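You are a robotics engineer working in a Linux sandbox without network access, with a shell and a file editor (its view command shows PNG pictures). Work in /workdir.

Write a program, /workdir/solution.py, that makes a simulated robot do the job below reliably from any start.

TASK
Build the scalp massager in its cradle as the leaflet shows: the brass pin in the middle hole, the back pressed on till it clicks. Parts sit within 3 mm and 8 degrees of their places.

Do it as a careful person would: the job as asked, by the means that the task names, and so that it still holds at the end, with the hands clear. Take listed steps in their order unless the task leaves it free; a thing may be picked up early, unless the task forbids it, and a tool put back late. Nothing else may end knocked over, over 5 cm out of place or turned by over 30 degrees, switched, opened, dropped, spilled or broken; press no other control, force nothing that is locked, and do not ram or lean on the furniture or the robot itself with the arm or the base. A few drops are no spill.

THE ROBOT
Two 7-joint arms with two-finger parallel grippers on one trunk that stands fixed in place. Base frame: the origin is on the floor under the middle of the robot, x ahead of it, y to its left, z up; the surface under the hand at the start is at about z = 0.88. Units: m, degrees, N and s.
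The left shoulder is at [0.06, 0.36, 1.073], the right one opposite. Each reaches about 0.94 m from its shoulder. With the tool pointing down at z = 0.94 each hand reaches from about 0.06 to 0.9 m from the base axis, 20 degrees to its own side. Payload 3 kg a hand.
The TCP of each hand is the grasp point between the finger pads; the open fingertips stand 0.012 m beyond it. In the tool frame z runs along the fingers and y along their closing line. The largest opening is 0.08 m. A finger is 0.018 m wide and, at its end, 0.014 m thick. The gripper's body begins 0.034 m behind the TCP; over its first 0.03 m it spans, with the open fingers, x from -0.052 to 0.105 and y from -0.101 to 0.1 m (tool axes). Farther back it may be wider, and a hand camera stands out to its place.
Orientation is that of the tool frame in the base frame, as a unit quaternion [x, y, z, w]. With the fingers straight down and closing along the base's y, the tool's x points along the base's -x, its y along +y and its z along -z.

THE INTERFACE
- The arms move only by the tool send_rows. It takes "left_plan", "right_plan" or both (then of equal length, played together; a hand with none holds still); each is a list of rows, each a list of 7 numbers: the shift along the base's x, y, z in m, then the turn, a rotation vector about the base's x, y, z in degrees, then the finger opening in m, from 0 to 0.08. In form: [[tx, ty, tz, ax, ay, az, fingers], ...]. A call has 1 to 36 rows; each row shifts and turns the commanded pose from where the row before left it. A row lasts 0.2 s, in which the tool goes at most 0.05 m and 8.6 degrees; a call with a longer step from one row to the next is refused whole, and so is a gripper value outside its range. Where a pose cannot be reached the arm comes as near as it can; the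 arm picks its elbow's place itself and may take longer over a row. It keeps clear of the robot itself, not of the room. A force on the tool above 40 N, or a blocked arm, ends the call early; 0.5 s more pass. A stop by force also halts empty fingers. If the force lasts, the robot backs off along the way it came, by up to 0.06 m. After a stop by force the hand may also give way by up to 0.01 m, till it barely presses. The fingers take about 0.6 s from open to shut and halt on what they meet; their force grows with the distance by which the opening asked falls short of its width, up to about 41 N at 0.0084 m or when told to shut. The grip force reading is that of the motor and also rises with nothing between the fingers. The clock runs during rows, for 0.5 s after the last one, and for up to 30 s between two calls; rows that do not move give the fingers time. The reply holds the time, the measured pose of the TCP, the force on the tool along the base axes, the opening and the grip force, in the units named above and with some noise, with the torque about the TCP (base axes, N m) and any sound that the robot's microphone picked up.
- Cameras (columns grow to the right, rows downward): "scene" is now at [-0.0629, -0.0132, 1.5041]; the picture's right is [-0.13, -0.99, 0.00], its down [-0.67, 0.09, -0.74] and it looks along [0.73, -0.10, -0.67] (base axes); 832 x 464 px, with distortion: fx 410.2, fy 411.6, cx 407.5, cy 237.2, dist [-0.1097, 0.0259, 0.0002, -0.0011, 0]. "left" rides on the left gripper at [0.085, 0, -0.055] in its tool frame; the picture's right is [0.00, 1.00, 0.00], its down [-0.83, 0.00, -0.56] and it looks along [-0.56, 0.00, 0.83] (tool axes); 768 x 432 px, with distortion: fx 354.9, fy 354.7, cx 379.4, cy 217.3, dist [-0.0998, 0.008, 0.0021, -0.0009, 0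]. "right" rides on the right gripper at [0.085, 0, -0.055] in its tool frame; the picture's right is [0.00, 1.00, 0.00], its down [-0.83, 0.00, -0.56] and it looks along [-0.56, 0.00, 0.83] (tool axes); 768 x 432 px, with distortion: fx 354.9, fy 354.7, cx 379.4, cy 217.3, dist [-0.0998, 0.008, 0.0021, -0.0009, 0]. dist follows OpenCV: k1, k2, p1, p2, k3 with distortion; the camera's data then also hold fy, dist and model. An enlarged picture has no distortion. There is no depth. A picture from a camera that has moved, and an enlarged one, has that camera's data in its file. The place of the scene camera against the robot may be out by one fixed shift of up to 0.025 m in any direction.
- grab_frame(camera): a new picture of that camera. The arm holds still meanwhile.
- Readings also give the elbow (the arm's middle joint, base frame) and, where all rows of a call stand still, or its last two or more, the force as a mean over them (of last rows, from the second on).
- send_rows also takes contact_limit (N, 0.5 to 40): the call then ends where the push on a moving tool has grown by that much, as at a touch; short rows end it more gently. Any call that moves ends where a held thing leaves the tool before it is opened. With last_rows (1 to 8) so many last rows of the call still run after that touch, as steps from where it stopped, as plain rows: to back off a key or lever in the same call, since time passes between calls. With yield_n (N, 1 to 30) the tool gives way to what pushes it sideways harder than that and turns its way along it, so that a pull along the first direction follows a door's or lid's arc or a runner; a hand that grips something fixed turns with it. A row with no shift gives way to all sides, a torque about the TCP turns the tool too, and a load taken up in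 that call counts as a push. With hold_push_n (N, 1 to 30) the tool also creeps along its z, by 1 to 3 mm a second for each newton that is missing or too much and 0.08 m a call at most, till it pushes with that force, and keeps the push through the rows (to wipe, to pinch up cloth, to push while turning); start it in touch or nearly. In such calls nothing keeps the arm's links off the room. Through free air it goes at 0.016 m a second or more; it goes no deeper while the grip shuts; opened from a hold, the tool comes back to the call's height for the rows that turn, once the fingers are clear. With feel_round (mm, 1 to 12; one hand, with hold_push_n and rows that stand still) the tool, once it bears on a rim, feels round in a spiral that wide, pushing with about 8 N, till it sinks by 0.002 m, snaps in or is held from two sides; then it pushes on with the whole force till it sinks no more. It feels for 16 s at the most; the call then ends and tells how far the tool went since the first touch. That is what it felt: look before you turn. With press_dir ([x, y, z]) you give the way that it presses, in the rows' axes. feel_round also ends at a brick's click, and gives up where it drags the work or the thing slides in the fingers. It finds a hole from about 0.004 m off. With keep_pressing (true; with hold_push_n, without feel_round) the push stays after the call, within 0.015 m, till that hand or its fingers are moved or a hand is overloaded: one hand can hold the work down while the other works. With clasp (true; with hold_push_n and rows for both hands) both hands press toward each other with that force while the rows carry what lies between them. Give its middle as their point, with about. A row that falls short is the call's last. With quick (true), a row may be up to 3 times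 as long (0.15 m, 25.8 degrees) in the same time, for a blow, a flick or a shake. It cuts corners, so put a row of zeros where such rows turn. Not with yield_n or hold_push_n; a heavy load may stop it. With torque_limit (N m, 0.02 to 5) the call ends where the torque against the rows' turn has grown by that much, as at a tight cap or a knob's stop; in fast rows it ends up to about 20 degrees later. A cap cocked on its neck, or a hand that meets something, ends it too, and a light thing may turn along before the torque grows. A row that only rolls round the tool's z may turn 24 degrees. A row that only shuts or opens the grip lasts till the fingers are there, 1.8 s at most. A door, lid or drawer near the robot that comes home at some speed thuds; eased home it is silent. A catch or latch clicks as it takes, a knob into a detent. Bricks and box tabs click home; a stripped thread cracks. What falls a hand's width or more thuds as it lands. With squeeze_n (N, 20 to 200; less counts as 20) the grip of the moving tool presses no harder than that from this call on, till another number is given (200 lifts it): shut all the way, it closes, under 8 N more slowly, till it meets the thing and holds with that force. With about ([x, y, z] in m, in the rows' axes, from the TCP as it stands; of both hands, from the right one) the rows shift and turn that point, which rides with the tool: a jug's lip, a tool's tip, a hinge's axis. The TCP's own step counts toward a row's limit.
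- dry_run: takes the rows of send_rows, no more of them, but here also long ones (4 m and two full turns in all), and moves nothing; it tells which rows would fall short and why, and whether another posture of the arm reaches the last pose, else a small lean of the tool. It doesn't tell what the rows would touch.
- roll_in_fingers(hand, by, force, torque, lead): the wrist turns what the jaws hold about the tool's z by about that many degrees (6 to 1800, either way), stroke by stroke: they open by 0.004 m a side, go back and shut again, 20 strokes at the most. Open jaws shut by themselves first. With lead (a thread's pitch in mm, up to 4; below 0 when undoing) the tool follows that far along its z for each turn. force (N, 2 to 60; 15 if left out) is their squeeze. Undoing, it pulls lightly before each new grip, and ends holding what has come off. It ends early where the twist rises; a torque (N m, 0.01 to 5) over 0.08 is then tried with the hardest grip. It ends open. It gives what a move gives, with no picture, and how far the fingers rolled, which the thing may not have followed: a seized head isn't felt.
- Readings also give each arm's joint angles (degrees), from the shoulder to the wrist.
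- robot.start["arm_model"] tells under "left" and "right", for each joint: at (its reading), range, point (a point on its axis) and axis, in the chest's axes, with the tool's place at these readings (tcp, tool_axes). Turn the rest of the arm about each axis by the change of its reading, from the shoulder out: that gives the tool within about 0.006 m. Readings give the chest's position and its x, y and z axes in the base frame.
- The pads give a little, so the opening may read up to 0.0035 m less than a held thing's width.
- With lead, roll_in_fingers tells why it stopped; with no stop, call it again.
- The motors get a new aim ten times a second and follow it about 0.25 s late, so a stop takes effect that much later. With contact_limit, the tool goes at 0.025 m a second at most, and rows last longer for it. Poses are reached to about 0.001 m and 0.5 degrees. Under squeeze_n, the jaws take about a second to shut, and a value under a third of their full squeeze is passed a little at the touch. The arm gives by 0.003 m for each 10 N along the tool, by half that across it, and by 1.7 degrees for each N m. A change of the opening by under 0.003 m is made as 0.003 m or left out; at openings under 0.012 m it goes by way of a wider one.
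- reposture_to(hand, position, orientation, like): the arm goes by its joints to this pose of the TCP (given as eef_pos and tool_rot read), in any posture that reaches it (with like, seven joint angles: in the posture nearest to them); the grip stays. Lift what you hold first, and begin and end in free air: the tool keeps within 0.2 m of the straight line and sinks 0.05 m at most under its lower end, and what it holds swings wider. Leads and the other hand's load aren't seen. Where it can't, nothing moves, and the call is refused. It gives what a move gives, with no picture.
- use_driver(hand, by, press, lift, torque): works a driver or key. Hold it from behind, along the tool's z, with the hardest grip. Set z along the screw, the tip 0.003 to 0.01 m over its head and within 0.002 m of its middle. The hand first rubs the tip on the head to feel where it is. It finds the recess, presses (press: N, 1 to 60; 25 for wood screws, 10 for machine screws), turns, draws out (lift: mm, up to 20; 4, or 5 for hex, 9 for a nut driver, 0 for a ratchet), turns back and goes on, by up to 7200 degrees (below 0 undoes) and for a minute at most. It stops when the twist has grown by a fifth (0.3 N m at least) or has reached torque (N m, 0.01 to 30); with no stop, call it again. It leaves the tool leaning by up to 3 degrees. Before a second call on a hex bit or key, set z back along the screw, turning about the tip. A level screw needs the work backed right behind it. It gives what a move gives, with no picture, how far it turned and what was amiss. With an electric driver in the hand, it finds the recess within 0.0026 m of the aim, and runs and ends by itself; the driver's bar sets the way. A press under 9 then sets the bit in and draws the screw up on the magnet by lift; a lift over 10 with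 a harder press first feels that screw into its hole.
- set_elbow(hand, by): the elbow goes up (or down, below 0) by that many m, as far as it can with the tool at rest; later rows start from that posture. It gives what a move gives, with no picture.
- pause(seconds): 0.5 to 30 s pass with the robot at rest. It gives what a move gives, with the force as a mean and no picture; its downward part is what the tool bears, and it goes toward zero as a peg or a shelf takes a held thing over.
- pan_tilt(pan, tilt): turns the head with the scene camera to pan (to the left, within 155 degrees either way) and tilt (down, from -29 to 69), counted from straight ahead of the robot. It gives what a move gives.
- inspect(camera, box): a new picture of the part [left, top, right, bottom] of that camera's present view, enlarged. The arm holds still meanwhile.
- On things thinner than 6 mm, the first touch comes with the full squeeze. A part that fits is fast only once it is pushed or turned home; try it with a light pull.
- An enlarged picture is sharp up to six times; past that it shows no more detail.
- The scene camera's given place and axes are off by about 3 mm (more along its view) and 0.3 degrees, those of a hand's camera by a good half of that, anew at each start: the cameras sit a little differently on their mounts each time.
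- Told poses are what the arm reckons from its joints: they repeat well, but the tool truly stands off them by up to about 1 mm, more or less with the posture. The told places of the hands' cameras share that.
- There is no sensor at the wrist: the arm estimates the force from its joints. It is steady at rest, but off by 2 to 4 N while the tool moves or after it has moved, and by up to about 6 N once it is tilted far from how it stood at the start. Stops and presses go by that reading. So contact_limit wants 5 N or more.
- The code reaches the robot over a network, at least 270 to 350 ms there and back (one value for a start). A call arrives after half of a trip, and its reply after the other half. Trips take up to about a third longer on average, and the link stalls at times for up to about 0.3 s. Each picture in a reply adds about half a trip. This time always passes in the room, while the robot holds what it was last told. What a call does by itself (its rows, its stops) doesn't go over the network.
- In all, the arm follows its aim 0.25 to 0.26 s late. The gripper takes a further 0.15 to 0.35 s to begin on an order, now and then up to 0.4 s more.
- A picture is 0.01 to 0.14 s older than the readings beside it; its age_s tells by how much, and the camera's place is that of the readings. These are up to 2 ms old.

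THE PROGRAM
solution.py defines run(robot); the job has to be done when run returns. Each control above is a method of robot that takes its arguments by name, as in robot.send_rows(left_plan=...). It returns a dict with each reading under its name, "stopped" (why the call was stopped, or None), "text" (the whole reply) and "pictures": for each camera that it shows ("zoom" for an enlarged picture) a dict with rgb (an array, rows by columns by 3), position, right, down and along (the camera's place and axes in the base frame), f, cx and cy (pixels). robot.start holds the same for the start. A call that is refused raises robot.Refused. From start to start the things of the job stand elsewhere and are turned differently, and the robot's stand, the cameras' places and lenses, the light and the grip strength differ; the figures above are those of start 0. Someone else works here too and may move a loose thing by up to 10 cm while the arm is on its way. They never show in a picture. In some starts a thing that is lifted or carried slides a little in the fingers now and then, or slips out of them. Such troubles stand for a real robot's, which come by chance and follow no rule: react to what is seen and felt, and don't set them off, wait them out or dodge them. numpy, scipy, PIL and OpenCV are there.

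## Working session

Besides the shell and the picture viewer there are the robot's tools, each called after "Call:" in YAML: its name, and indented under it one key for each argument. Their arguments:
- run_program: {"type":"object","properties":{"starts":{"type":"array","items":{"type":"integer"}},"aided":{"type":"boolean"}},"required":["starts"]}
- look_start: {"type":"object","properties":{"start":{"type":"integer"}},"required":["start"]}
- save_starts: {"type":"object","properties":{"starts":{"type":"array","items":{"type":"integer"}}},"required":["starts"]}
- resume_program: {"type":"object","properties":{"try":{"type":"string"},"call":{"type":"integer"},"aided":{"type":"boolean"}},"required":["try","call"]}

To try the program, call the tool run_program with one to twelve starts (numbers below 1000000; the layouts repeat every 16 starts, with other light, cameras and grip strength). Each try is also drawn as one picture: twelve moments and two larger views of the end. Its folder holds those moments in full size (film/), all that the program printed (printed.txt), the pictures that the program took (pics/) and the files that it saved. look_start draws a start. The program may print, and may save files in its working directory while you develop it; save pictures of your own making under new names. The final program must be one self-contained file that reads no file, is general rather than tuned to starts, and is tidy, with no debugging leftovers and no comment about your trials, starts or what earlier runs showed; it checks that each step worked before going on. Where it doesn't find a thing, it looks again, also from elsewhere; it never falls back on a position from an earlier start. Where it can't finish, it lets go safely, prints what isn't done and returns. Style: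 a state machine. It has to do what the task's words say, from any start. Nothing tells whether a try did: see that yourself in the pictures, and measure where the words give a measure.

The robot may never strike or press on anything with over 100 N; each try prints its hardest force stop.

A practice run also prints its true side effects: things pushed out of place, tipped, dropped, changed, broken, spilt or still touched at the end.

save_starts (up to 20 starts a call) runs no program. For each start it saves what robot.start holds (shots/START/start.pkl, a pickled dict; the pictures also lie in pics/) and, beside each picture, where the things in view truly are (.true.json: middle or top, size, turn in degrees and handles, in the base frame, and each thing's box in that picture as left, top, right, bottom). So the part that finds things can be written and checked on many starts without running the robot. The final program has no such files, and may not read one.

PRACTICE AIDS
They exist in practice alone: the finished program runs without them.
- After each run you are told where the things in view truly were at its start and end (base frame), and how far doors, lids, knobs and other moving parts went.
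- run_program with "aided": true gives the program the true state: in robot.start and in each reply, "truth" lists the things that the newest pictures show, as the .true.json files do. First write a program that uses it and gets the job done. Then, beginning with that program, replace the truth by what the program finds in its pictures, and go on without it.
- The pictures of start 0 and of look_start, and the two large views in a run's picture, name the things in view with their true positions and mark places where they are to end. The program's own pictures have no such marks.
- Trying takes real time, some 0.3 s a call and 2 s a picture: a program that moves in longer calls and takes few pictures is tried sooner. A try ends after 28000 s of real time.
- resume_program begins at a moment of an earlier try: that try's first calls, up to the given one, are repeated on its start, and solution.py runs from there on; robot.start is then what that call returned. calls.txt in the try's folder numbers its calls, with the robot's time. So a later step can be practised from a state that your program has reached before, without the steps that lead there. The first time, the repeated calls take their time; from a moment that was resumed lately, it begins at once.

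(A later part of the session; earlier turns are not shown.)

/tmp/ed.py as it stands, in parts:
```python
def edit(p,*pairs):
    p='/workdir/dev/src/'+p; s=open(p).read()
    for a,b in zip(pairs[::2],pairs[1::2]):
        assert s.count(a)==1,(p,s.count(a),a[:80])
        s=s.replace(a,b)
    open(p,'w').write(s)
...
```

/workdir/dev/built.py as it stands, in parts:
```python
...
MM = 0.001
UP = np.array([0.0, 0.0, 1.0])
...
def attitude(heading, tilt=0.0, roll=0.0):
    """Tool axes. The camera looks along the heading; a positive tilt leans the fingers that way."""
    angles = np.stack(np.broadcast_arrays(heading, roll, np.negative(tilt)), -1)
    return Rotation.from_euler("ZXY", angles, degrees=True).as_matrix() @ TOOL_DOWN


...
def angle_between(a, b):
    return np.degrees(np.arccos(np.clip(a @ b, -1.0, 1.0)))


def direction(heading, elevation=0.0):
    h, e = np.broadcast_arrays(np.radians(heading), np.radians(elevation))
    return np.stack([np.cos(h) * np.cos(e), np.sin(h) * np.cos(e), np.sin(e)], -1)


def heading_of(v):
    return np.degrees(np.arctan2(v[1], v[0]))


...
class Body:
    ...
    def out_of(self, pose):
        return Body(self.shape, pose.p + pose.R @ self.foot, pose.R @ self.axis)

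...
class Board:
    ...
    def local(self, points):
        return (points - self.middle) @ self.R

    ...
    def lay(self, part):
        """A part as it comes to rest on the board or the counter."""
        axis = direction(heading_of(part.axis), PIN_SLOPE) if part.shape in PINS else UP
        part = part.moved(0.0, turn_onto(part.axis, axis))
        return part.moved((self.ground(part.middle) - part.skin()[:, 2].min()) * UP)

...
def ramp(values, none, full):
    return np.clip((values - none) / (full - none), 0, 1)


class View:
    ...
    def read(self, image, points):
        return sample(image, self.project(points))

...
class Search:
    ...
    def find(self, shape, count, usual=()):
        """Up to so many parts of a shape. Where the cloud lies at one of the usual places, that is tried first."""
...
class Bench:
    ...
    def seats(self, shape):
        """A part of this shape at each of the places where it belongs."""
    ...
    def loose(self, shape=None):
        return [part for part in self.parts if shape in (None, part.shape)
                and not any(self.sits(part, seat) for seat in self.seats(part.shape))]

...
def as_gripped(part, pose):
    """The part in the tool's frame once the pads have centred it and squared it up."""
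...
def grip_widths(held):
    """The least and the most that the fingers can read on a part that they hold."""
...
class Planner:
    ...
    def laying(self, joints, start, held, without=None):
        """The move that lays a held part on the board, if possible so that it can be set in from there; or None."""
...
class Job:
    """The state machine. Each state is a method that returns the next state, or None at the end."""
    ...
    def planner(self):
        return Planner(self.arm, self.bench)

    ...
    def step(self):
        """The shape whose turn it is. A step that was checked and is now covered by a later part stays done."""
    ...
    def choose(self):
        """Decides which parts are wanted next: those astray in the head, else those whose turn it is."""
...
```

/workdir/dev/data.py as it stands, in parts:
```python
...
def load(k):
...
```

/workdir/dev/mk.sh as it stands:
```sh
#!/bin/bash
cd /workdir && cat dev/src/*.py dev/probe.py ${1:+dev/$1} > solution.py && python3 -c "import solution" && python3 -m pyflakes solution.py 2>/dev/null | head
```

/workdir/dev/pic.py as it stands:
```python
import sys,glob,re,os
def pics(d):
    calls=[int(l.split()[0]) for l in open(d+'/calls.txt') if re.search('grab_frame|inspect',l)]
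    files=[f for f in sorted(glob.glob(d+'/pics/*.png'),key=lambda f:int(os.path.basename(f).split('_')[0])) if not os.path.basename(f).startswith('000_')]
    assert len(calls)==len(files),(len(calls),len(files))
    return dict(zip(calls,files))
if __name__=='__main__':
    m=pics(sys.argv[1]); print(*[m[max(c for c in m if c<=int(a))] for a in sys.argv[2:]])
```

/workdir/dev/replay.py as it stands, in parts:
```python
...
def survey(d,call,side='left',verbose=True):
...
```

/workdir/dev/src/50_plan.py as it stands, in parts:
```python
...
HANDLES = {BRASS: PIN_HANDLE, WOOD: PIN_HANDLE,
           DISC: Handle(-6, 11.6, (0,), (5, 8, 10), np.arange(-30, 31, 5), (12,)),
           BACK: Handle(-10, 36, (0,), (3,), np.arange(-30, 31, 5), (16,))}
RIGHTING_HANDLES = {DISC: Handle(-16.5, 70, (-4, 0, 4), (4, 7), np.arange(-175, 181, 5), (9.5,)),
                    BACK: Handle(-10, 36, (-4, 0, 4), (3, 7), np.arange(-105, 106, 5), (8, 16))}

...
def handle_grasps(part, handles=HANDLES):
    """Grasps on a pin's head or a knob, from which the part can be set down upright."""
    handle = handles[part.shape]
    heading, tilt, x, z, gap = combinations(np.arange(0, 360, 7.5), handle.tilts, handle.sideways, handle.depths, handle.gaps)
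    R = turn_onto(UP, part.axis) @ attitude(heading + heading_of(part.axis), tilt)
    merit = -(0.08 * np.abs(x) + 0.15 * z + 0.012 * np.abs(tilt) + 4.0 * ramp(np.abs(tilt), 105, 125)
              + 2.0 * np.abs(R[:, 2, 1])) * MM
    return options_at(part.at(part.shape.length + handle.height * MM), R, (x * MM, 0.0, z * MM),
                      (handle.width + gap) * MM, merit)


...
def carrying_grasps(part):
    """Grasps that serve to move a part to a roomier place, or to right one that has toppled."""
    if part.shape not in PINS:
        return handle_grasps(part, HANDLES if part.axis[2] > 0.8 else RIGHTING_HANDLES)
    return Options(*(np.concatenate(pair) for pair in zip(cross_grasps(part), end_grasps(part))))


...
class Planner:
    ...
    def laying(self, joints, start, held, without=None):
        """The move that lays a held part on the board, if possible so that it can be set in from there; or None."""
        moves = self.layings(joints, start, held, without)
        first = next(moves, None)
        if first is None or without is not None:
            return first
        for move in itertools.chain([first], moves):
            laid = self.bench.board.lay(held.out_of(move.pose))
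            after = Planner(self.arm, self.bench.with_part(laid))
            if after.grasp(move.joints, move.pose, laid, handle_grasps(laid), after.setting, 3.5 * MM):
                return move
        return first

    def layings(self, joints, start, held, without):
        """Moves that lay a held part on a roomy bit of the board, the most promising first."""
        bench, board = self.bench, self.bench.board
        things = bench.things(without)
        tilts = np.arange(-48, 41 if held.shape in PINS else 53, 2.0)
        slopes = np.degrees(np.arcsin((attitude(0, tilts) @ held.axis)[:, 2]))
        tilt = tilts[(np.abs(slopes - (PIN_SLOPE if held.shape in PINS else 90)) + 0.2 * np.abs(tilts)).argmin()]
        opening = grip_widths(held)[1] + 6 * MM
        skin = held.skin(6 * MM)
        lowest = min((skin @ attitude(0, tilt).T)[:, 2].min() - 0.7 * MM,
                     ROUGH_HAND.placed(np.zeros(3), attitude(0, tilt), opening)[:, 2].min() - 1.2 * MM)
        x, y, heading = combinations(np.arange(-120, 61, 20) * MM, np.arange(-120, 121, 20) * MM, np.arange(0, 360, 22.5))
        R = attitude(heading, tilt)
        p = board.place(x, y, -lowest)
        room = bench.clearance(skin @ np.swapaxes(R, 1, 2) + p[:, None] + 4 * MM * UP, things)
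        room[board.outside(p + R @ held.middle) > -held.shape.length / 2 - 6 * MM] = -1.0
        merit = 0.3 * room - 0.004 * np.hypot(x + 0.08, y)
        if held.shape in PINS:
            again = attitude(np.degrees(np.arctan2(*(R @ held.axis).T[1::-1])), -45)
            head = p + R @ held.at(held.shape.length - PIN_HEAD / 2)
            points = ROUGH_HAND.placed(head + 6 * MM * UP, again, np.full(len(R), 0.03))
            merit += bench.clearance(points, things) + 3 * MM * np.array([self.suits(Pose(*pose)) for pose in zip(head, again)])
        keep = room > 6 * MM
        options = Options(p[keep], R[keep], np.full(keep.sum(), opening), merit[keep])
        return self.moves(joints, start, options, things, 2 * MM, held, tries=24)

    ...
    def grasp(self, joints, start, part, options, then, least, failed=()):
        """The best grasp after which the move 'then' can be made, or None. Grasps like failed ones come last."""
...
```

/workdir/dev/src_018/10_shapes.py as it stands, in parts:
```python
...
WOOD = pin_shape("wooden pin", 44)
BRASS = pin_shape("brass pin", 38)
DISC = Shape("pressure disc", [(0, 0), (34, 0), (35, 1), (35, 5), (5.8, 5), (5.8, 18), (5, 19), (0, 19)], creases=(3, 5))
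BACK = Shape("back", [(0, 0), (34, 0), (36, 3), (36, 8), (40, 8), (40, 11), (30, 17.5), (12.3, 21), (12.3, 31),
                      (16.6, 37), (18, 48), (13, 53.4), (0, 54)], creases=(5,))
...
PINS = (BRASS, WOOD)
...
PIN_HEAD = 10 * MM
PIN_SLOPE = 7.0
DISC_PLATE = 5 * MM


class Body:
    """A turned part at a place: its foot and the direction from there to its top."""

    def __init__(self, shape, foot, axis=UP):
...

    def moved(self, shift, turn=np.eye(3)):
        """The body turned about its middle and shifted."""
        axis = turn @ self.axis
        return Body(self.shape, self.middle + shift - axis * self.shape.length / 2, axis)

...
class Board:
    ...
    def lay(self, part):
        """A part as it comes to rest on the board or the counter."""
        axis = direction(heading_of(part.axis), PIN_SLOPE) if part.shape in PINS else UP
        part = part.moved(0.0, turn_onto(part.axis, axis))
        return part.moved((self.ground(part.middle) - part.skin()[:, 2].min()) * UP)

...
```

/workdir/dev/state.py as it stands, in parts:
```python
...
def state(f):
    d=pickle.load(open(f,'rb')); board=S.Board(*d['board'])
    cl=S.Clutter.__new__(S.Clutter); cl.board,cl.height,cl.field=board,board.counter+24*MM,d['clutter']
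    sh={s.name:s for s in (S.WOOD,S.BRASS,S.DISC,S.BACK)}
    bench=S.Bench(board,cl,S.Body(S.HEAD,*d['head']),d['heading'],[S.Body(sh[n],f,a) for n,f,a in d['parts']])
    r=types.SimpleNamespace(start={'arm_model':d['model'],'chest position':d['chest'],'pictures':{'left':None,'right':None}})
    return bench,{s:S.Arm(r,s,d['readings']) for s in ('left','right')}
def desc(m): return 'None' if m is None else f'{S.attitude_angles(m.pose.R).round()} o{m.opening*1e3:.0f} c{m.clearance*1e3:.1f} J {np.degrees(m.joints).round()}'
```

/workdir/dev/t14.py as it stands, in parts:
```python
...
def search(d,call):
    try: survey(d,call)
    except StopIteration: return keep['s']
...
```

```bash
cd /workdir && cat dev/src/60_job.py
```

```text
# ---------------------------------------------------------------------------------- the job

STEPS = (BRASS, WOOD, DISC, BACK)
COUNTS = {BRASS: 1, WOOD: 6, DISC: 1, BACK: 1}

# The camera's place over the board in m, then the tool's heading and tilt; mirrored for the right arm.
SURVEY_VIEWS = [((-0.20, 0.03, 0.27), 0, 0), ((0.00, 0.24, 0.27), -90, -10), ((0.07, 0.08, 0.29), 180, -34),
                ((-0.02, -0.11, 0.29), 170, -34), ((-0.11, 0.08, 0.29), 180, -34)]
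MORE_VIEWS = [((-0.22, 0.20, 0.27), -150, -34), ((0.10, 0.22, 0.24), -120, -20), ((-0.21, -0.10, 0.28), -30, -25),
              ((0.00, 0.00, 0.22), -45, -30), ((-0.08, 0.14, 0.20), -45, -25)]


class Job:
    """The state machine. Each state is a method that returns the next state, or None at the end."""
    MOST_SETBACKS = 20
    MOST_SHIFTS = 20
    TIP_ANGLES = (106, 112, 120, 120)

    def __init__(self, robot):
        self.robot = robot
        readings = dict(robot.start)
        self.arms = {side: Arm(robot, side, readings) for side in ("left", "right")}
        self.arm = self.arms["left"]
        self.board = self.bench = None
        self.part = self.move = self.held = self.after_pick = None
        self.passed = set()
        self.clicked = False
        self.failed_grasps = []
        self.wanted = []
        self.setbacks = self.shifts = self.vain_looks = self.vain_grasps = self.tips = 0
        self.in_doubt = False

    def run(self):
        state = self.find_board
        while state is not None:
            try:
                LOG('>', state.__name__)
                state = state()
            except (Setback, self.robot.Refused) as trouble:
                print(f"Setback: {trouble}")
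                self.setbacks += 1
                self.in_doubt = True
                if state in (self.finish, self.give_up):
                    return
                state = self.recover if self.setbacks <= self.MOST_SETBACKS else self.give_up

    # ------------------------------------------------------------------ helpers

    @property
    def planner(self):
        return Planner(self.arm, self.bench)

    def travel(self, arm, goal, held=None):
        planner = Planner(arm, self.bench)
        arm.raise_elbow()
        found = planner.route(arm.joints, arm.aim, planner.within_reach(goal), held)
        if found is not None:
            arm.go(found[0])
        return found is not None

    def park(self, arm):
        """Takes an arm back far enough for the other one to work; it turns outward only once it is well back."""
        rest = Pose(arm.kinematics.shoulder + [0.30, 0.0, 0.13], attitude(0))
        x, y, z = arm.aim.p
        if x > rest.p[0] + 0.1 and y / rest.p[1] > 0.6:
            self.travel(arm, Pose(np.array([rest.p[0] + 0.09, 0.95 * y, z]), arm.aim.R))
        if not alike(arm.aim, rest, 0.01, 10) and not self.travel(arm, rest):
            self.unwind(arm, rest)
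        arm.set_fingers(0.08)

    def unwind(self, arm, goal=None):
        """Brings an arm into a plain posture at a goal, or else high over the board's near edge."""
        arm.go(line(arm.aim, Planner(arm, self.bench).within_reach(raised(arm.aim, max(1.1 - arm.aim.p[2], 0.0)))))
        arm.reposture(goal or Pose(self.board.place(-0.12, 0.25 * arm.kinematics.shoulder[1], 0.25), attitude(0)))

    def take_views(self, places):
        arm, views = self.arm, []
        mirror = np.sign(arm.kinematics.shoulder[1])
        for (x, y, z), heading, tilt in places:
            R = attitude(self.board.heading + mirror * heading, tilt)
            if self.travel(arm, Pose(self.board.place(x, mirror * y, z) - R @ CAMERA_PLACE, R)):
                if arm.opening < 0.08:
                    arm.set_fingers(0.08)
                views.append(arm.picture())
        if len(views) < 3:
            self.unwind(arm)
            raise Setback("the hand could not get to the places to look from")
        return views

    def switch_to(self, arm):
        self.park(self.arm)
        self.arm = arm
        return self.survey

    @property
    def other_arm(self):
        return next(arm for arm in self.arms.values() if arm is not self.arm)

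    def step(self):
        """The shape whose turn it is. A step that was checked and is now covered by a later part stays done."""
        bench = self.bench
        on_head = [part for part in bench.parts if part not in bench.loose() or part in bench.strays()]
        covers = max((STEPS.index(part.shape) for part in on_head if part.shape not in PINS), default=0)
        for index, shape in enumerate(STEPS[:-1]):
            if bench.free_seats(shape) and not (index < covers and shape in self.passed):
                self.passed -= set(STEPS[index:])
                return shape
            self.passed.add(shape)
        return BACK

    def can_tip_out(self):
        """Whether something lies astray in the head that would fall out of it."""
        strays = self.bench.strays()
        return self.tips < len(self.TIP_ANGLES) and any(part.shape in PINS or part.axis[2] < 0 for part in strays)

    def grip(self, part, goal, opening):
        """Goes down to a part and shuts the fingers on it. Gives the pose at which it holds it."""
        arm = self.arm
        left = arm.lower(goal, 25 * MM)
        LOG('down', round(left / MM, 1), 'lag', np.round((arm.pose.p - goal.p) / MM, 1), np.round(arm.force, 1))
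        if left > 2.0 * MM:
            raise Setback(f"the fingers met something above the {part.shape.name}")
        before = arm.pose
        held = part.into(before) if part.shape is HEAD else as_gripped(part, before)
        arm.set_fingers(0.0, squeeze_n=200 if part.shape in (HEAD, BACK) else 30)
        LOG('width', arm.width, np.round((arm.pose.p - before.p) / MM, 1))
        if not arm.holds(held) or not alike(arm.pose, before, 2.8 * MM, 3.0):
            arm.set_fingers(opening)
            raise Setback(f"the fingers did not close on the {part.shape.name}")
        self.held = held
        return arm.pose

    def lift_held(self, start, opening):
        """Lifts the held part clear. What sticks, or turns out to be something else, is put back."""
        arm, held = self.arm, self.held
        if arm.lift(raised(start, HOVER)) > 0 or not arm.holds(held):
            if not arm.is_empty:
                arm.creep(start, 2 * MM, limit=6.0)
                self.let_go(opening)
            raise Setback(f"the {held.shape.name} did not come up")

    def look_at_held(self):
        """The held part in the tool's frame, as the hand's camera sees it."""
        arm, held = self.arm, self.held
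        if arm.is_empty:
            raise Setback(f"the {held.shape.name} is no longer in the fingers")
        frame = held.out_of(arm.pose).skin(10 * MM)
        view = arm.picture(np.vstack([frame + 14 * MM * way for way in np.vstack([np.eye(3), -np.eye(3)])]))
        view.into_tool()
        others = [body.into(view.tool) for body in self.bench.bodies(self.bench.head if held.shape is HEAD else None)]
        seen = fit(held, [view], others, (2.5, 2, 1.5, 1, 0.8), leeway(np.array([1.0, 0.7, 1.0]) * MM, (1.5, 4, 1.5)))
        score = support(seen, [view], others)
        LOG('held', round(score, 2), np.round((seen.foot - held.foot) / MM, 1), np.round((seen.top - held.top) / MM, 1))
        if score > 0.7:
            return seen
        results = [(score, seen)]
        grip = np.array([0.0, 0.0, 5 * MM])
        for slide, degrees in itertools.product((0, -5 * MM, 5 * MM), (0, -12, 12, -25, 25, -40, 40)):
            turn = spin([0.0, np.radians(degrees), 0.0])
            guess = Body(held.shape, grip + turn @ (held.foot - grip) + slide * held.axis, turn @ held.axis)
            spread = leeway(np.array([4.0, 0.7, 4.0]) * MM, (2, 10, 2))
            guess = fit(guess, [view], others, (5, 4, 3, 2), spread, by_colour=True)
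            guess = fit(guess, [view], others, (2, 1.5, 1, 0.8), spread)
            results.append((support(guess, [view], others) - 0.05, guess))
        score, seen = max(results, key=lambda result: result[0])
        LOG('held again', round(score, 2), np.round((seen.foot - held.foot) / MM, 1), np.round((seen.top - held.top) / MM, 1))
        return seen if score > 0.4 else None

    def look_at_head(self):
        """Looks into the head, finds it and its holes anew and checks the parts that should sit in it."""
        arm, bench = self.arm, self.bench
        now = attitude_angles(arm.aim.R)[0]
        for heading in (now, now - 60, now + 60, now + 180):
            R = attitude(heading, -14)
            eye = bench.head.at(HEAD_FLOOR + (0.04 if self.part.shape is BACK else 0.0)) - 0.17 * R @ CAMERA_LOOK
            if self.travel(arm, Pose(eye - R @ CAMERA_PLACE, R), self.held):
                break
        else:
            raise Setback("the hand could not get above the head")
        if self.held is None:
            arm.set_fingers(0.08)
        view = arm.picture()
        inside = [part for part in bench.parts if part not in bench.loose()]
        carried = [] if self.held is None else [self.held.out_of(arm.pose)]
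        shift = register(view, bench.board.landmarks, [bench.head, *bench.parts, *carried], (3, 2, 1.5, 1.5), leeway(1.5 * MM, 0.02))
        LOG('view shift', np.round(shift[:3] / MM, 1))
        cover = next((part for part in inside if part.shape is BACK), bench.head)
        seen = fit(cover, [view], bench.bodies(without=cover) + carried, (3, 2, 1.5, 1.2),
                   leeway(np.array([2.0, 2.0, 0.1]) * MM, 0.2))
        bench.head = bench.head.moved(seen.middle - cover.middle)
        if all(part.shape in PINS for part in inside + carried):
            bench.heading = hole_heading(bench.head, [view], bench.heading + np.arange(-12, 12.1, 0.5))
        LOG('head', np.round(bench.board.local(bench.head.foot) / MM, 1), bench.heading)
        for part in inside:
            seat = min(bench.seats(part.shape), key=lambda seat: np.linalg.norm(seat.foot - part.foot))
            others = bench.bodies(without=part) + carried
            seen = fit(seat, [view], others, (2, 1.5, 1.2), leeway(0.7 * MM, 1.0))
            score = support(seen, [view], others)
            LOG(' ', part.shape.name, round(score, 2), np.round((seen.top - seat.top) / MM, 1))
            if score != HIDDEN and (score < 0.33 or not bench.sits(seen, seat)):
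                raise Setback(f"a {part.shape.name} does not show in its place")
            bench.parts[bench.parts.index(part)] = seat

    # ------------------------------------------------------------------ states

    def find_board(self):
        """Looks for the board with the head's camera; if need be, with both hands out of the way and the head turned."""
        middle = np.array([0.65, 0.0, COUNTER_HEIGHT + BOARD_THICKNESS])
        self.park(self.other_arm)
        for pan, tilt in ((None, None), (0, 45), (25, 45), (-25, 45), (0, 62), (0, 28)):
            if pan is not None:
                self.park(self.arm)
                self.robot.pan_tilt(pan=pan, tilt=tilt)
            view = View(self.robot.grab_frame(camera="scene")["pictures"]["scene"])
            score, board = spot_board(view, middle, 0.45, 4 * MM, range(-45, 46, 3))
            LOG('spot', round(float(score), 2), np.round(board.middle / MM), board.heading)
            if score > 0.36:
                self.board = board
                return self.survey
        print("The parts board is not in sight.")
        return self.give_up

    def survey(self):
        """Looks at the board from several sides and finds every part afresh."""
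        arm, board = self.arm, self.board
        views = self.take_views(SURVEY_VIEWS + (MORE_VIEWS if self.in_doubt else []))
        if self.bench is None:
            score, board = max((spot_board(view, board.middle, 0.05, 2 * MM, board.heading + np.arange(-5, 6))
                                for view in views[2:]), key=lambda result: result[0])
            if score < 0.36:
                self.board = None
                raise Setback("the hand's camera does not show the board")
        sideways = 10 * MM if self.bench is None else 1.5 * MM
        self.board = board = calibrate(arm, views, board, leeway((sideways, sideways, 0.7 * MM), (1e-3, 1e-3, 3)))
        arm.board_colour = np.median([board_colour(view, board) for view in views], 0)
        head = fit(Body(HEAD, board.middle + HEAD_LIFT * UP), views, board.landmarks, (3, 2, 1.5, 1.5),
                   leeway(np.array([2.0, 2.0, 0.3]) * MM, 0.5))
        bench = Bench(board, None, head, hole_heading(head, views, np.arange(-5, 65, 0.5)), [])
        search = Search(views, board, head)
        bench.parts += search.find(BACK, 1, bench.seats(BACK) if DISC in self.passed else ())
        bench.parts += search.find(DISC, 1, bench.seats(DISC))
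        for shape in PINS:
            standing = [Body(shape, stand.foot) for stand in board.stands]
            in_holes = [Body(shape, seat.top - shape.length * seat.axis, seat.axis)
                        for seat in bench.seats(BRASS) + bench.seats(WOOD)]
            bench.parts += search.find(shape, COUNTS[shape], in_holes + standing)
        bench.clutter = Clutter(views, board, bench.parts)
        self.bench = bench
        LOG('board', np.round(board.middle / MM, 1), 'camera', np.round(arm.camera_error[0] / MM, 1), len(bench.parts))
        LOG('head support', round(support(head, views, bench.bodies(without=head)), 2), np.round(board.local(head.foot) / MM, 1), np.round(head.axis, 3))
        if not self.clicked and HIDDEN < support(head, views, bench.bodies(without=head)) < 0.4:
            print("The head does not show in its cradle; looking again.")
            return self.look_again
        return self.choose

    def choose(self):
        """Decides which parts are wanted next: those astray in the head, else those whose turn it is."""
        bench, shape = self.bench, self.step()
        if shape is BACK and self.clicked:
            return self.finish
        wanted = bench.strays() or bench.loose(shape) or [part for part in bench.parts if part.shape is shape is BACK]
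        self.wanted = sorted(wanted, key=lambda part: (-round(part.axis[2]), np.linalg.norm(part.middle - bench.head.foot)))
        if not wanted:
            print(f"No {shape.name} is in sight; looking again.")
            return self.look_again
        self.arm.raise_elbow()
        return self.tip_out if self.vain_grasps >= 2 and self.can_tip_out() else self.plan_grasp

    def look_again(self):
        """Looks from more places, then with the other hand."""
        self.vain_looks += 1
        self.in_doubt = True
        if self.vain_looks > 3:
            return self.give_up
        return self.survey if self.vain_looks == 1 else self.switch_to(self.other_arm)

    def plan_grasp(self):
        """Finds a grasp: to set a part in at once, else to lay it elsewhere, else to make room for it."""
        bench, wanted, shape = self.bench, self.wanted, self.step()
        due = [part for part in wanted if part.shape is shape and len(bench.strays()) < 2]
        near = [part for part in bench.loose() if part not in wanted
                and min(np.linalg.norm(part.middle - each.middle) for each in wanted) < 0.07]
        roomy = [(1.8, due, handle_grasps), (1.8, wanted, sure_grasps), (0.7, due, handle_grasps)]
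        tight = [(0.7, wanted, carrying_grasps), (1.5, near, carrying_grasps), (-0.7, wanted, carrying_grasps)]
        for least, parts, grasps in roomy if self.can_tip_out() else roomy + tight:
            setting = grasps is handle_grasps
            for part, arm in itertools.product(parts, (self.arm, self.other_arm)):
                if arm is not self.arm and part.shape in PINS and least > 1 or not setting and self.shifts >= self.MOST_SHIFTS:
                    continue
                planner = Planner(arm, bench)
                move = planner.grasp(arm.joints, arm.aim, part, grasps(part), planner.setting if setting else planner.laying,
                                     least * MM, self.failed_grasps)
                if move is not None:
                    if arm is not self.arm:
                        return self.switch_to(arm)
                    self.part, self.move, self.after_pick = part, move, self.set_in if setting else self.lay_down
                    LOG('take', part.shape.name, np.round(bench.board.local(part.middle) / MM), self.after_pick.__name__,
                        np.round(attitude_angles(move.pose.R)), round(move.opening / MM), round(move.clearance / MM, 1),
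                        np.round(np.degrees(move.joints)))
                    return self.pick
        print(f"The {wanted[0].shape.name} lies where neither hand can take it.")
        return self.tip_out if self.can_tip_out() else self.look_again

    def tip_out(self):
        """Takes the head by its wall and tips it over, low above the board, so that what lies astray in it falls out."""
        arm, head = self.arm, self.bench.head
        self.vain_grasps = 0
        found = self.planner.emptying(arm.joints, arm.aim, self.TIP_ANGLES[self.tips])
        if found is None:
            return self.look_again
        move, path = found
        LOG('take head', np.round(attitude_angles(move.pose.R)), round(move.clearance / MM, 1), np.round(self.board.local(move.pose.p) / MM),
            np.round(attitude_angles(path[-1].R)), np.round(self.board.local(path[-1].p) / MM))
        arm.opening = move.opening
        arm.go(move.path)
        self.move = move._replace(pose=self.grip(head, move.pose, move.opening))
        self.held = self.look_at_held() or self.held
        self.part = self.held.out_of(self.move.pose)
        self.lift_held(move.pose, move.opening)
        self.tips += 1
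        arm.go(path)
        arm.settle()
        arm.go(path[::-1])
        return self.put_head_back

    def put_head_back(self):
        """Sets the head into its cradle as it stood there."""
        arm, pose = self.arm, self.move.pose
        if not self.travel(arm, raised(pose, HOVER), self.held):
            self.unwind(arm)
            raise Setback("the hand could not get above the cradle")
        self.held = self.look_at_held() or self.held
        pose = aligned(pose, self.part.into(pose), self.held)
        arm.go(line(arm.aim, raised(pose, HOVER)))
        left = arm.lower(pose, 15 * MM)
        LOG('head back', round(left / MM, 1), np.round((pose.p - self.move.pose.p) / MM, 1), np.round(arm.force, 1))
        if left > 3 * MM:
            raise Setback("the head did not go into its cradle")
        self.let_go(self.move.opening)
        return self.survey

    def pick(self):
        """Checks from just above that the part is still there, takes it and lifts it."""
        arm, bench, part, move = self.arm, self.bench, self.part, self.move
        arm.opening = move.opening
        arm.go(move.path)
        view = arm.picture()
        others = bench.bodies(without=part)
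        seen = fit(part, [view], others, (2.5, 2, 1.5, 1.2), leeway(np.array([1.5, 1.5, 0.2]) * MM, 1.0))
        score = support(seen, [view], others)
        shift = (seen.middle - part.middle) * [1, 1, 0] * (score > 0.35)
        LOG('hover', round(score, 2), np.round(shift / MM, 1), 'lag', np.round((arm.pose.p - arm.aim.p) / MM, 1))
        self.failed_grasps.append(move.pose)
        self.vain_grasps += 1
        if HIDDEN < score <= 0.35 and not self.in_doubt or np.linalg.norm(shift) > 3.5 * MM:
            raise Setback(f"the {part.shape.name} is not where it was seen")
        goal = raised(Pose(move.pose.p + shift, move.pose.R), -0.6 * MM * (self.after_pick == self.lay_down))
        self.grip(part.moved(shift), goal, move.opening)
        bench.parts.remove(part)
        self.lift_held(goal, move.opening)
        self.failed_grasps.pop()
        self.in_doubt = False
        self.vain_looks = self.vain_grasps = self.tips = 0
        return self.after_pick

    def hover_with_part(self, plan, must_see):
        """Carries the held part to just above where a plan puts it. Gives the move, fitted to how it is held."""
        arm = self.arm
        for _ in range(4):
            arm.raise_elbow()
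            move = plan(arm.joints, arm.aim, self.held)
            if move is None:
                return None
            arm.go(move.path)
            planned, seen = self.held, self.look_at_held()
            if seen is None:
                return None if must_see else move
            self.held = seen
            if seen.offset_from(planned) < 3 * MM:
                pose = aligned(move.pose, planned, seen)
                arm.go(line(arm.aim, raised(pose, HOVER)))
                return move._replace(pose=pose)
        return None

    def let_go(self, opening):
        arm = self.arm
        arm.set_fingers(opening)
        self.held = None
        arm.lift(raised(arm.aim, HOVER))

    def set_in(self):
        """Lowers the held part into its seat."""
        arm, bench, shape = self.arm, self.bench, self.held.shape
        for _ in range(3):
            move = self.hover_with_part(self.planner.setting, must_see=True)
            if move is None:
                break
            LOG('set', np.round(attitude_angles(move.pose.R)), round(move.clearance / MM, 1), np.round(np.degrees(arm.joints)),
                'lag', np.round((arm.pose.p - arm.aim.p) / MM, 1))
            goal = move.pose if shape in PINS else raised(move.pose, -0.5 * MM)
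            left = arm.lower(goal, (12 if shape in PINS else 17) * MM)
            if arm.is_empty:
                raise Setback(f"the {shape.name} is no longer in the fingers")
            placed = self.held.out_of(arm.pose)
            seat = min(bench.free_seats(shape), key=lambda seat: np.linalg.norm((seat.foot - placed.foot)[:2]))
            LOG('in', round(left / MM, 1), 'lag', np.round((arm.pose.p - goal.p) / MM, 1), np.round(arm.force, 1))
            PROBE(self, placed, seat)
            sunk = (bench.head.at(HEAD_FLOOR) - placed.foot)[2] > 2.5 * MM
            if left < (4.0 if shape is BACK else 2.5) * MM or shape in PINS and sunk:
                self.part, self.move = seat, move
                return self.press if shape is BACK else self.release
            print(f"The {shape.name} met something {left / MM:.0f} mm short of its goal; looking again.")
            arm.lift(raised(move.pose, HOVER))
            self.look_at_head()
        return self.lay_down

    def release(self):
        """Lets the part go and checks that it sits in its place."""
        self.let_go(self.move.opening)
        self.bench.parts.append(self.part)
        self.look_at_head()
        last_pin = self.part.shape is WOOD and not self.bench.free_seats(WOOD)
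        return self.survey if last_pin else self.choose

    def press(self):
        """Presses the back straight down, a little harder each time, till it clicks."""
        arm = self.arm
        arm.go([raised(arm.aim, 2 * MM)])
        arm.heard, unloaded = "", arm.force[2]
        for _ in range(20):
            stop = arm.send([raised(arm.aim, -k * 0.5 * MM) for k in (1, 2, 2, 2)], give=20 * MM)
            LOG('press', np.round(arm.force, 1), round(arm.pose.p[2] / MM, 1), arm.heard, stop)
            self.clicked = "snap" in arm.heard or "click" in arm.heard
            if self.clicked or stop or arm.force[2] - unloaded > 33:
                break
        arm.go([arm.pose])
        if not self.clicked:
            self.let_go(self.move.opening)
            raise Setback("the back did not click")
        return self.release

    def lay_down(self):
        """Lays the held part on a roomy bit of the board, to take it afresh from there."""
        self.shifts += 1
        move = self.hover_with_part(self.planner.laying, must_see=False)
        if move is None:
            self.unwind(self.arm)
            raise Setback(f"there was no way to lay the {self.held.shape.name} down")
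        left = self.arm.lower(move.pose, 8 * MM)
        LOG('laid', round(left / MM, 1), np.round(self.bench.board.local(move.pose.p) / MM), np.round(attitude_angles(move.pose.R)))
        self.let_go(move.opening)
        return self.survey

    def recover(self):
        """Gets the hand out of whatever it is in, and goes on from what is there."""
        arm = self.arm
        arm.settle()
        if arm.is_empty:
            self.held = None
        if self.board is None:
            return self.find_board
        if arm.aim.p[2] < self.board.height + 0.1:
            arm.lift(self.planner.within_reach(raised(arm.aim, HOVER), 3 * MM))
        if self.held is None:
            return self.survey
        return self.put_head_back if self.held.shape is HEAD else self.lay_down

    def finish(self):
        print("The massager is built and its back has clicked home.")
        self.park(self.arm)
        return None

    def give_up(self):
        """Says what is left to do, sets down what the hand holds and takes the hand away."""
        first = STEPS.index(self.step()) if self.bench else 0
        print("Not done: " + ", ".join(shape.name for shape in STEPS[first:]) + ".")
        if self.held is not None:
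            self.arm.creep(raised(self.arm.aim, self.board.counter - self.arm.aim.p[2]), 2 * MM, limit=6.0)
            self.let_go(self.arm.width + 8 * MM)
        self.park(self.arm)
        return None


def PROBE(job, placed, seat):
    pass


def run(robot):
    Job(robot).run()
```

```bash
cd /workdir && dev/mk.sh; cat dev/replay.py dev/state.py dev/rechoose.py dev/brief.sh dev/ed.py; ls runs | tail -30; nproc; free -g
```

```text
from state import *
import re, ast, os
from pic import pics
from PIL import Image
def readings_at(d):
    out={}; cur={}
    for l in open(d+'/detail.txt'):
        if ' CALL ' in l:
            for m in re.finditer(r'((?:left|right)_(?:eef_pos|tool_rot|grip_width|joint angles)): (\[[^\]]*\]|[-0-9.]+)',l): cur[m[1]]=ast.literal_eval(m[2])
            out[int(l.split()[1])]=dict(cur)
    return out
def view(d,call,arm,P=None,RD=None):
    P=P or pics(d); RD=RD or readings_at(d); f=P[call]; pic=json.load(open(f[:-3]+'json')); pic['rgb']=np.array(Image.open(f).convert('RGB'))
    arm.readings=RD[call]; return S.View(pic,arm)
def survey(d,call,side='left',verbose=True):
    P=pics(d); RD=readings_at(d)
    first=max(int(l.split()[1]) for l in open(d+'/log.txt') if '> survey' in l and int(l.split()[1])<call)
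    side=P[call].split('_')[-1][:-4]; arm=FakeArm(side); vs=[view(d,c,arm,P,RD) for c in sorted(P) if first<c<=call]
    board=S.Board(*pickle.load(open(sorted(glob.glob(d+'/state*.pkl'))[0],'rb'))['board'])
    job=S.Job.__new__(S.Job); job.arm=arm; job.board=board; job.bench=True; job.in_doubt=False; job.clicked=False; job.passed={S.BRASS,S.WOOD,S.DISC}
    job.take_views=lambda p: vs
    S.LOG=(lambda *a,**k: print('  ',*a) if not any(isinstance(x,str) and x in ('usual','board') for x in a) else None) if verbose else (lambda *a,**k: None)
    job.survey(); return job.bench,vs
if __name__=='__main__':
    for call in sys.argv[2:]:
        t=time.time(); b,vs=survey(sys.argv[1],int(call))
        print(call,'%.1fs'%(time.time()-t),len(b.parts),[(p.shape.name[:4],tuple((b.board.local(p.middle)/MM).round()),round(S.heading_of(p.axis)),round(90-S.angle_between(p.axis,S.UP))) for p in b.loose()].__repr__().replace('np.float64',''))
from data import *
import time
np.set_printoptions(precision=1,suppress=True,linewidth=170)
MM=0.001
def state(f):
    d=pickle.load(open(f,'rb')); board=S.Board(*d['board'])
    cl=S.Clutter.__new__(S.Clutter); cl.board,cl.height,cl.field=board,board.counter+24*MM,d['clutter']
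    sh={s.name:s for s in (S.WOOD,S.BRASS,S.DISC,S.BACK)}
    bench=S.Bench(board,cl,S.Body(S.HEAD,*d['head']),d['heading'],[S.Body(sh[n],f,a) for n,f,a in d['parts']])
    r=types.SimpleNamespace(start={'arm_model':d['model'],'chest position':d['chest'],'pictures':{'left':None,'right':None}})
    return bench,{s:S.Arm(r,s,d['readings']) for s in ('left','right')}
def desc(m): return 'None' if m is None else f'{S.attitude_angles(m.pose.R).round()} o{m.opening*1e3:.0f} c{m.clearance*1e3:.1f} J {np.degrees(m.joints).round()}'
from state import *
import re,os
def rechoose(f):
    b,arms=state(f); d=pickle.load(open(f,'rb'))
    for a in arms.values(): a.raise_elbow=lambda: None
    job=S.Job(types.SimpleNamespace(start={'arm_model':d['model'],'chest position':d['chest'],'pictures':{'left':None,'right':None},**d['readings']}))
    job.arms=arms; job.arm=arms[d['side']]; job.bench=b; job.board=b.board; job.passed={S.BRASS,S.WOOD,S.DISC}
    job.switch_to=lambda arm: print('   switch to',arm.side)
    out=[]
    S.LOG=lambda *a,**k: out.append(' '.join(map(str,a)))
    t=time.time(); s=job.choose()
    if s.__name__=="plan_grasp": s()
    if job.move is not None:
        h=job.part.into(job.move.pose); out.append(f'top {(h.top/MM).round()} foot {(h.foot/MM).round()}')
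    return re.sub(r'\.(?=[ \]])','',re.sub(r' +',' ',' | '.join(out)))+' %.0fs'%(time.time()-t)
if __name__=='__main__':
  for d in sys.argv[1:]:
    if d.endswith('pkl'): print(rechoose(d)); continue
    for l in open(d+'/log.txt'):
        if ' take ' in l and 'lay_down' in l:
            n=int(l.split()[1]); fs=[f for f in sorted(glob.glob(d+'/state*.pkl')) if int(f[-7:-4])<=n]
            print(d[-10:],re.sub(r'\.(?=[ \]])','',re.sub(r' +',' ',l.strip()))[:90]); print('     ->',rechoose(fs[-1]),flush=True)
#!/bin/bash
# essential lines of run folders
for d in "$@"; do echo "== $d"; grep -E "take |PRINT|!!|held again|laid|Trace|Error|NOTE" $d/log.txt | grep -v -E "take .*\[ *-?(30|90)\. 1(10|65)\. +(18|21|22)\.\] set_in|the force on the tool changed|!! +snap" | sed -E 's/\. +/ /g; s/\[ +/[/g; s/\.\]/]/g; s/wooden pin/wood/; s/; the commanded pose.*//' | cut -c1-${W:-130}; grep -o -E "the (left|right) [a-z ]+ (leant|hit|struck|touched|pressed|bumped)[^|]*" $d/detail.txt | sort | uniq -c; done
def edit(p,*pairs):
    p='/workdir/dev/src/'+p; s=open(p).read()
    for a,b in zip(pairs[::2],pairs[1::2]):
        assert s.count(a)==1,(p,s.count(a),a[:80])
        s=s.replace(a,b)
    open(p,'w').write(s)
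def between(p,a,b,new):
    p='/workdir/dev/src/'+p; s=open(p).read()
    assert s.count(a)==1,(p,s.count(a),a); i=s.index(a); j=s.index(b,i+1) if b else len(s)
    open(p,'w').write(s[:i]+new+s[j:])
016_start14
016_start15
016_start7
016_start8
016_start9
017_start112
017_start113
017_start114
017_start115
017_start116
017_start117
017_start118
017_start119
017_start120
017_start125
018_start0
018_start12
018_start13
018_start14
018_start15
018_start2
019_start0
019_start12
019_start14
019_start2
020_start0
020_start12
020_start14
020_start2
020_start5
2
               total        used        free      shared  buff/cache   available
Mem:               3           0           3           0           0           3
Swap:              0           0           0
```

```bash
cd /workdir/dev && cat > t15.py <<'EOF'
from replay import *
import sys
def go(d,call):
    b,vs=survey(d,call,verbose=False)
    fs=[f for f in sorted(glob.glob(d+'/state*.pkl'))]
    f=min(fs,key=lambda f:abs(int(f[-7:-4])-call))
    _,arms=state(f); dd=pickle.load(open(f,'rb'))
    for a in arms.values(): a.raise_elbow=lambda: None
    job=S.Job(types.SimpleNamespace(start={'arm_model':dd['model'],'chest position':dd['chest'],'pictures':{'left':None,'right':None},**dd['readings']}))
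    job.arms=arms; job.arm=arms[dd['side']]; job.bench=b; job.board=b.board; job.passed={S.BRASS,S.WOOD}
    if any(p.shape is S.BACK and p.axis[2]<0.9 for p in b.parts): job.passed.add(S.DISC)
    job.switch_to=lambda arm: print('   switch to',arm.side)
    S.LOG=lambda *a,**k: print('   ',*a)
    print(d,call,[(p.shape.name[:4],(b.board.local(p.middle)/MM).round(),round(S.heading_of(p.axis)),round(90-S.angle_between(p.axis,S.UP))) for p in b.loose()],job.step().name)
    t=time.time(); s=job.choose(); 
    r=s(); print('  ->',r and r.__name__,'%.0fs'%(time.time()-t))
    if job.move is not None:
        h=S.as_gripped(job.part,job.move.pose); print('   held',(h.foot/MM).round(),(h.top/MM).round(),S.grip_widths(h))
        m=job.planner.laying(job.move.joints,job.move.pose,h); print('   lay',desc(m), m and h.out_of(m.pose).axis*100)
for a in sys.argv[1:]:
    d,c=a.split(':'); go('../runs/'+d,int(c))
EOF
grep -n "> survey\|> choose\|NOTE" ../runs/020_start0/log.txt | tail -8 | cut -c1-120; for s in 2 5 12 14; do echo $s; grep  "> choose\|NOTE" ../runs/020_start$s/log.txt | awk '/NOTE/{n=NR} {a[NR]=$0} END{for(i=n-1;i<=n+2;i++)print a[i]}' | cut -c1-100; done
```

```text
237:650.4 242 > survey
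249:693.7 263 > choose
252:693.7 263 > survey
265:752.8 284 > choose
268:774.6 286 > survey
279:818.4 307 > choose
282:843.5 309 > survey
294:889.3 331 > choose
2
883.1 323 NOTE drop back [ 10. -24.   0.]
886.5 326 NOTE lies [  56. -103.   26.] 121
930.5 347 > choose
991.1 368 > choose
5
779.4 275 NOTE drop pressure disc [-11. -41.   0.]
783.1 278 NOTE lies [ -29. -110.   11.] 155
828.1 299 > choose
909.7 329 > choose
12
458.5 178 NOTE drop pressure disc [-39.  25.   0.]
462.1 181 NOTE lies [-102.   49.   11.] 155
509.6 202 > choose
589.4 231 > choose
14
834.9 290 NOTE drop pressure disc [-46.  35.   0.]
838.7 293 NOTE lies [-50.  37.  35.] 64
883.7 315 > choose
942.5 336 > choose
```

```bash
cd /workdir/dev && grep "NOTE" ../runs/020_start0/log.txt | tail -2; python3 t15.py 020_start0:263 020_start2:347 020_start5:299 020_start12:202 020_start14:315 2>&1 | sed -E 's/array\(//g; s/ +/ /g' | cut -c1-220
```

```text
644.4 238 NOTE drop back [ 16. -43.   0.]
648.1 241 NOTE lies [ -25. -123.   26.] 121
../runs/020_start0 263 [('back', [ -23., -122., 26.]), -28, -30)] back
 switch to right
 -> None 1s
../runs/020_start2 347 [('back', [ 55., -103., 26.]), -59, -30)] back
 switch to right
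 -> None 1s
../runs/020_start5 299 [('back', [ 60., -140., 27.]), 127, 90), ('pres', [ -30., -110., 11.]), 71, -65)] pressure disc
 take pressure disc [ -30. -110. 11.] lay_down [-81. 3. 12.] 80 1.6 [ 32. 64. 19. 44. -27. 64. -32.]
 -> pick 1s
 held [3. 0. 5.] [11. 0. 22.] (np.float64(0.064), np.float64(0.07200000000000001))
 lay [180. -48. 0.] o78 c12.0 J [ 25. 30. 14. 107. -90. 32. -69.] [ 95.6 -0. -29.2]
../runs/020_start12 202 [('back', [ 60., -140., 27.]), -140, 90), ('pres', [-101., 50., 10.]), 33, -65)] pressure disc
 take pressure disc [-101. 50. 10.] lay_down [-147. -50. 0.] 80 4.8 [ 31. 18. 5. 125. -79. 48. -49.]
 -> pick 2s
 held [1. 0. 2.] [-7. 0. 19.] (np.float64(0.064), np.float64(0.07200000000000001))
 lay [-67. 52. 0.] o78 c4.5 J [ 14. 15. 18. 127. 102. 25. -131.] [ 37.3 -90. -22.5]
../runs/020_start14 315 [('back', [ 60., -140., 27.]), -104, 90), ('pres', [-51., 37., 34.]), 148, 26)] pressure disc
 switch to right
 -> None 1s
```

```bash
cd /workdir/dev && python3 - <<'EOF'
from ed import *
edit('10_shapes.py',
'''PIN_SLOPE = 7.0
DISC_PLATE = 5 * MM
''','''DISC_PLATE = 5 * MM

# Slopes of a part's axis: as it lies on its side, and above which it falls onto its foot when it is let go.
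LYING_SLOPES = {BRASS: 7.0, WOOD: 7.0, DISC: -65.0, BACK: -31.0}
RIGHTING_SLOPES = {BRASS: np.inf, WOOD: np.inf, DISC: 18.0, BACK: 45.0}
''',
'''        axis = direction(heading_of(part.axis), PIN_SLOPE) if part.shape in PINS else UP
''','''        stands = 90 - angle_between(part.axis, UP) > RIGHTING_SLOPES[part.shape]
        axis = UP if stands else direction(heading_of(part.axis), LYING_SLOPES[part.shape])
''',
'''    def moved(self, shift, turn=np.eye(3)):''','''    @property
    def is_toppled(self):
        return self.shape not in PINS and self.axis[2] < 0.8

    def moved(self, shift, turn=np.eye(3)):''')
edit('50_plan.py',
'''HANDLES if part.axis[2] > 0.8 else RIGHTING_HANDLES''','''RIGHTING_HANDLES if part.is_toppled else HANDLES''',
'''    merit = -(0.08 * np.abs(x) + 0.15 * z + 0.012 * np.abs(tilt) + 4.0 * ramp(np.abs(tilt), 105, 125)
              + 2.0 * np.abs(R[:, 2, 1])) * MM
''','''    stays_toppled = np.abs(tilt) > 135 - RIGHTING_SLOPES[part.shape] if part.is_toppled else 0.0
    merit = -(0.08 * np.abs(x) + 0.15 * z + 0.012 * np.abs(tilt) + 4.0 * stays_toppled + 2.0 * np.abs(R[:, 2, 1])) * MM
''',
'''np.arange(-105, 106, 5), (8, 16))}''','''np.arange(-120, 121, 5), (8, 16))}''',
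'''            if after.grasp(move.joints, move.pose, laid, handle_grasps(laid), after.setting, 3.5 * MM):
''','''            grasps, then = (sure_grasps, after.laying) if laid.is_toppled else (handle_grasps, after.setting)
            if after.grasp(move.joints, move.pose, laid, grasps(laid), then, 3.5 * MM):
''',
'''(PIN_SLOPE if held.shape in PINS else 90)''','''(LYING_SLOPES[held.shape] if held.shape in PINS else 90)''')
edit('60_job.py',
'''        bench.parts += search.find(BACK, 1, bench.seats(BACK) if DISC in self.passed else ())
''','''        bench.parts += search.find(BACK, 1) or search.find(BACK, int(DISC in self.passed), bench.seats(BACK))
''')
EOF
grep -n PIN_SLOPE src/*; ./mk.sh; sed -i 's/job.switch_to=lambda arm: print(.   switch to.,arm.side)/job.switch_to=lambda arm: (print("   switch to",arm.side),setattr(job,"arm",arm),job.plan_grasp())[2]/' t15.py;  python3 t15.py 020_start0:263 020_start2:347 020_start5:299 020_start12:202 020_start14:315 2>&1 | sed -E 's/array\(//g; s/ +/ /g' | cut -c1-220
```

```text
/workdir/dev/built.py:1375: RuntimeWarning: invalid value encountered in arcsin
 slopes = np.degrees(np.arcsin((attitude(0, tilts) @ held.axis)[:, 2]))
../runs/020_start0 263 [('back', [ -23., -122., 26.]), -28, -31)] back
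 switch to right
 take back [ -23. -122. 26.] lay_down [-28. -31. 0.] 52 8.1 [ 8. 42. 3. 79. 17. 84. 33.]
 -> pick 2s
 held [44. 0. 3.] [-10. 0. 3.] (0.033, 0.037500000000000006)
 lay [68. 52. 0.] o44 c12.0 J [ 7. 14. 21. 127. 95. 27. -127.] [23.6 56.9 78.8]
../runs/020_start2 347 [('back', [ 55., -103., 26.]), -59, -31)] back
 switch to right
 take back [ 55. -103. 26.] lay_down [-67. -42. 13.] 52 4.7 [ 5. 56. 13. 62. 37. 65. 58.]
 -> pick 2s
 held [39. -0. 15.] [-14. 0. 5.] (0.033, 0.037500000000000006)
 lay [90. 52. 0.] o44 c12.0 J [ -18. 40. 52. 110. 40. 27. -103.] [ 0. 46.9 88.3]
../runs/020_start5 299 [('back', [ 60., -140., 27.]), 127, 90), ('pres', [ -30., -110., 11.]), 71, -65)] pressure disc
 take pressure disc [ -30. -110. 11.] lay_down [-81. 3. 12.] 80 1.7 [ 32. 64. 19. 45. -27. 64. -32.]
 -> pick 1s
 held [3. 0. 5.] [11. 0. 22.] (np.float64(0.064), np.float64(0.07200000000000001))
 lay [-135. -48. 0.] o78 c12.0 J [ 43. 47. 12. 76. -59. 77. -59.] [ 67.6 67.6 -29.2]
../runs/020_start12 202 [('back', [ 60., -140., 27.]), -140, 90), ('pres', [-101., 50., 11.]), 33, -65)] pressure disc
 take pressure disc [-101. 50. 11.] lay_down [-147. -50. 0.] 80 4.8 [ 31. 18. 5. 125. -78. 48. -49.]
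 -> pick 2s
 held [ 1. -0. 2.] [-7. 0. 19.] (np.float64(0.064), np.float64(0.07200000000000001))
 lay [-67. 52. 0.] o78 c4.5 J [ 14. 15. 18. 127. 102. 25. -131.] [ 37.3 -90. -22.5]
../runs/020_start14 315 [('back', [ 60., -140., 27.]), -104, 90), ('pres', [-51., 37., 34.]), 148, 26)] pressure disc
 switch to right
 take pressure disc [-51. 37. 34.] set_in [148. -54. 0.] 24 4.4 [ 21. 45. 37. 90. -86. 77. -57.]
 -> pick 1s
 held [ 2. 0. 23.] [-1. 0. 4.] (0.0086, 0.013099999999999999)
 lay [-0. 10. 0.] o19 c12.0 J [ 6. 33. 39. 106. -38. 45. 66.] [ -0. 0. 100.]
```

```bash
cd /workdir/dev && python3 - <<'EOF'
from ed import *
edit('50_plan.py','''np.arcsin((attitude(0, tilts) @ held.axis)[:, 2]))''','''np.arcsin(np.clip((attitude(0, tilts) @ held.axis)[:, 2], -1, 1)))''')
s=open('t15.py').read()
s=s.replace('''for a in sys.argv''','''        for _ in range(3):
            b.parts.remove(job.part); laid=b.board.lay(h.out_of(m.pose)); b.parts.append(laid); print('   laid',(b.board.local(laid.middle)/MM).round(),round(S.heading_of(laid.axis)),round(90-S.angle_between(laid.axis,S.UP)))
            if not laid.is_toppled: break
            job.move=None; job.choose()()
            if job.move is None: break
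            h=S.as_gripped(job.part,job.move.pose); t=time.time(); m=job.planner.laying(job.move.joints,job.move.pose,h); print('   lay',desc(m), m and h.out_of(m.pose).axis*100,'%.0fs'%(time.time()-t))
for a in sys.argv''')
open('t15.py','w').write(s)
EOF
./mk.sh; python3 t15.py 020_start5:299 020_start12:202  2>&1 | sed -E 's/array\(//g; s/ +/ /g' | cut -c1-220
```

```text
../runs/020_start5 299 [('back', [ 60., -140., 27.]), 127, 90), ('pres', [ -30., -110., 11.]), 71, -65)] pressure disc
 take pressure disc [ -30. -110. 11.] lay_down [-81. 3. 12.] 80 1.7 [ 32. 64. 19. 45. -27. 64. -32.]
 -> pick 1s
 held [3. 0. 5.] [11. 0. 22.] (np.float64(0.064), np.float64(0.07200000000000001))
 lay [-135. -48. 0.] o78 c12.0 J [ 43. 47. 12. 76. -59. 77. -59.] [ 67.6 67.6 -29.2]
 laid [-110. -50. 11.] 45 -65
 take pressure disc [-110. -50. 11.] lay_down [ 59. -41. -6.] 80 3.7 [19. 42. 17. 87. 38. 53. 64.]
 lay [-0. 52. 0.] o78 c11.8 J [ 58. 44. -21. 86. -60. 25. 98.] [89.1 0. 45.4] 1s
 laid [ -48. -100. 9.] 0 90
../runs/020_start12 202 [('back', [ 60., -140., 27.]), -140, 90), ('pres', [-101., 50., 11.]), 33, -65)] pressure disc
 take pressure disc [-101. 50. 11.] lay_down [-147. -50. 0.] 80 4.8 [ 31. 18. 5. 125. -78. 48. -49.]
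 -> pick 2s
 held [ 1. -0. 2.] [-7. 0. 19.] (np.float64(0.064), np.float64(0.07200000000000001))
 lay [-67. 52. 0.] o78 c4.5 J [ 14. 15. 18. 127. 102. 25. -131.] [ 37.3 -90. -22.5]
 laid [-116. -29. 11.] -67 -65
 take pressure disc [-116. -29. 11.] lay_down [-88. -52. 9.] 80 3.7 [ 43. 43. 4. 83. -39. 95. -25.]
 lay [-67. 52. 0.] o78 c4.5 J [ 13. 11. 12. 133. 99. 31. -131.] [ 30.6 -73.8 60.2] 1s
 laid [-116. 30. 9.] -63 90
```

```bash
cd /workdir/dev && cat > hook_resume.py <<'EOF'


_init=Job.__init__
def _resumed(self,robot):
    import pickle
    if 'arm_model' not in robot.start or 'left' not in robot.start.get('pictures',{}) or 'right' not in robot.start['pictures']:
        for k in ('left','right'):
            robot.start.setdefault('pictures',{})
            robot.start['pictures'][k]=robot.grab_frame(camera=k)['pictures'][k]
    if 'arm_model' not in robot.start:
        robot.start['arm_model']=pickle.load(open('/workdir/shots/%d/start.pkl'%START,'rb'))['arm_model']
    _init(self,robot); self.passed={BRASS,WOOD}
Job.__init__=_resumed
EOF
ls ../shots | tr '\n' ' '; sed -n '276,280p' ../runs/020_start5/calls.txt | cut -c1-150; (cat hook_resume.py; echo "START=5") > hook_tmp.py; ./mk.sh hook_tmp.py
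```

```text
0 1 10 1004 11 12 13 14 15 16 17 2 2007 23 3 39 4 5 6 7 8 9 276 781.2 s send_rows
277 783.1 s pause
278 783.4 s grab_frame
279 785.4 s pause
280 789.5 s send_rows
```

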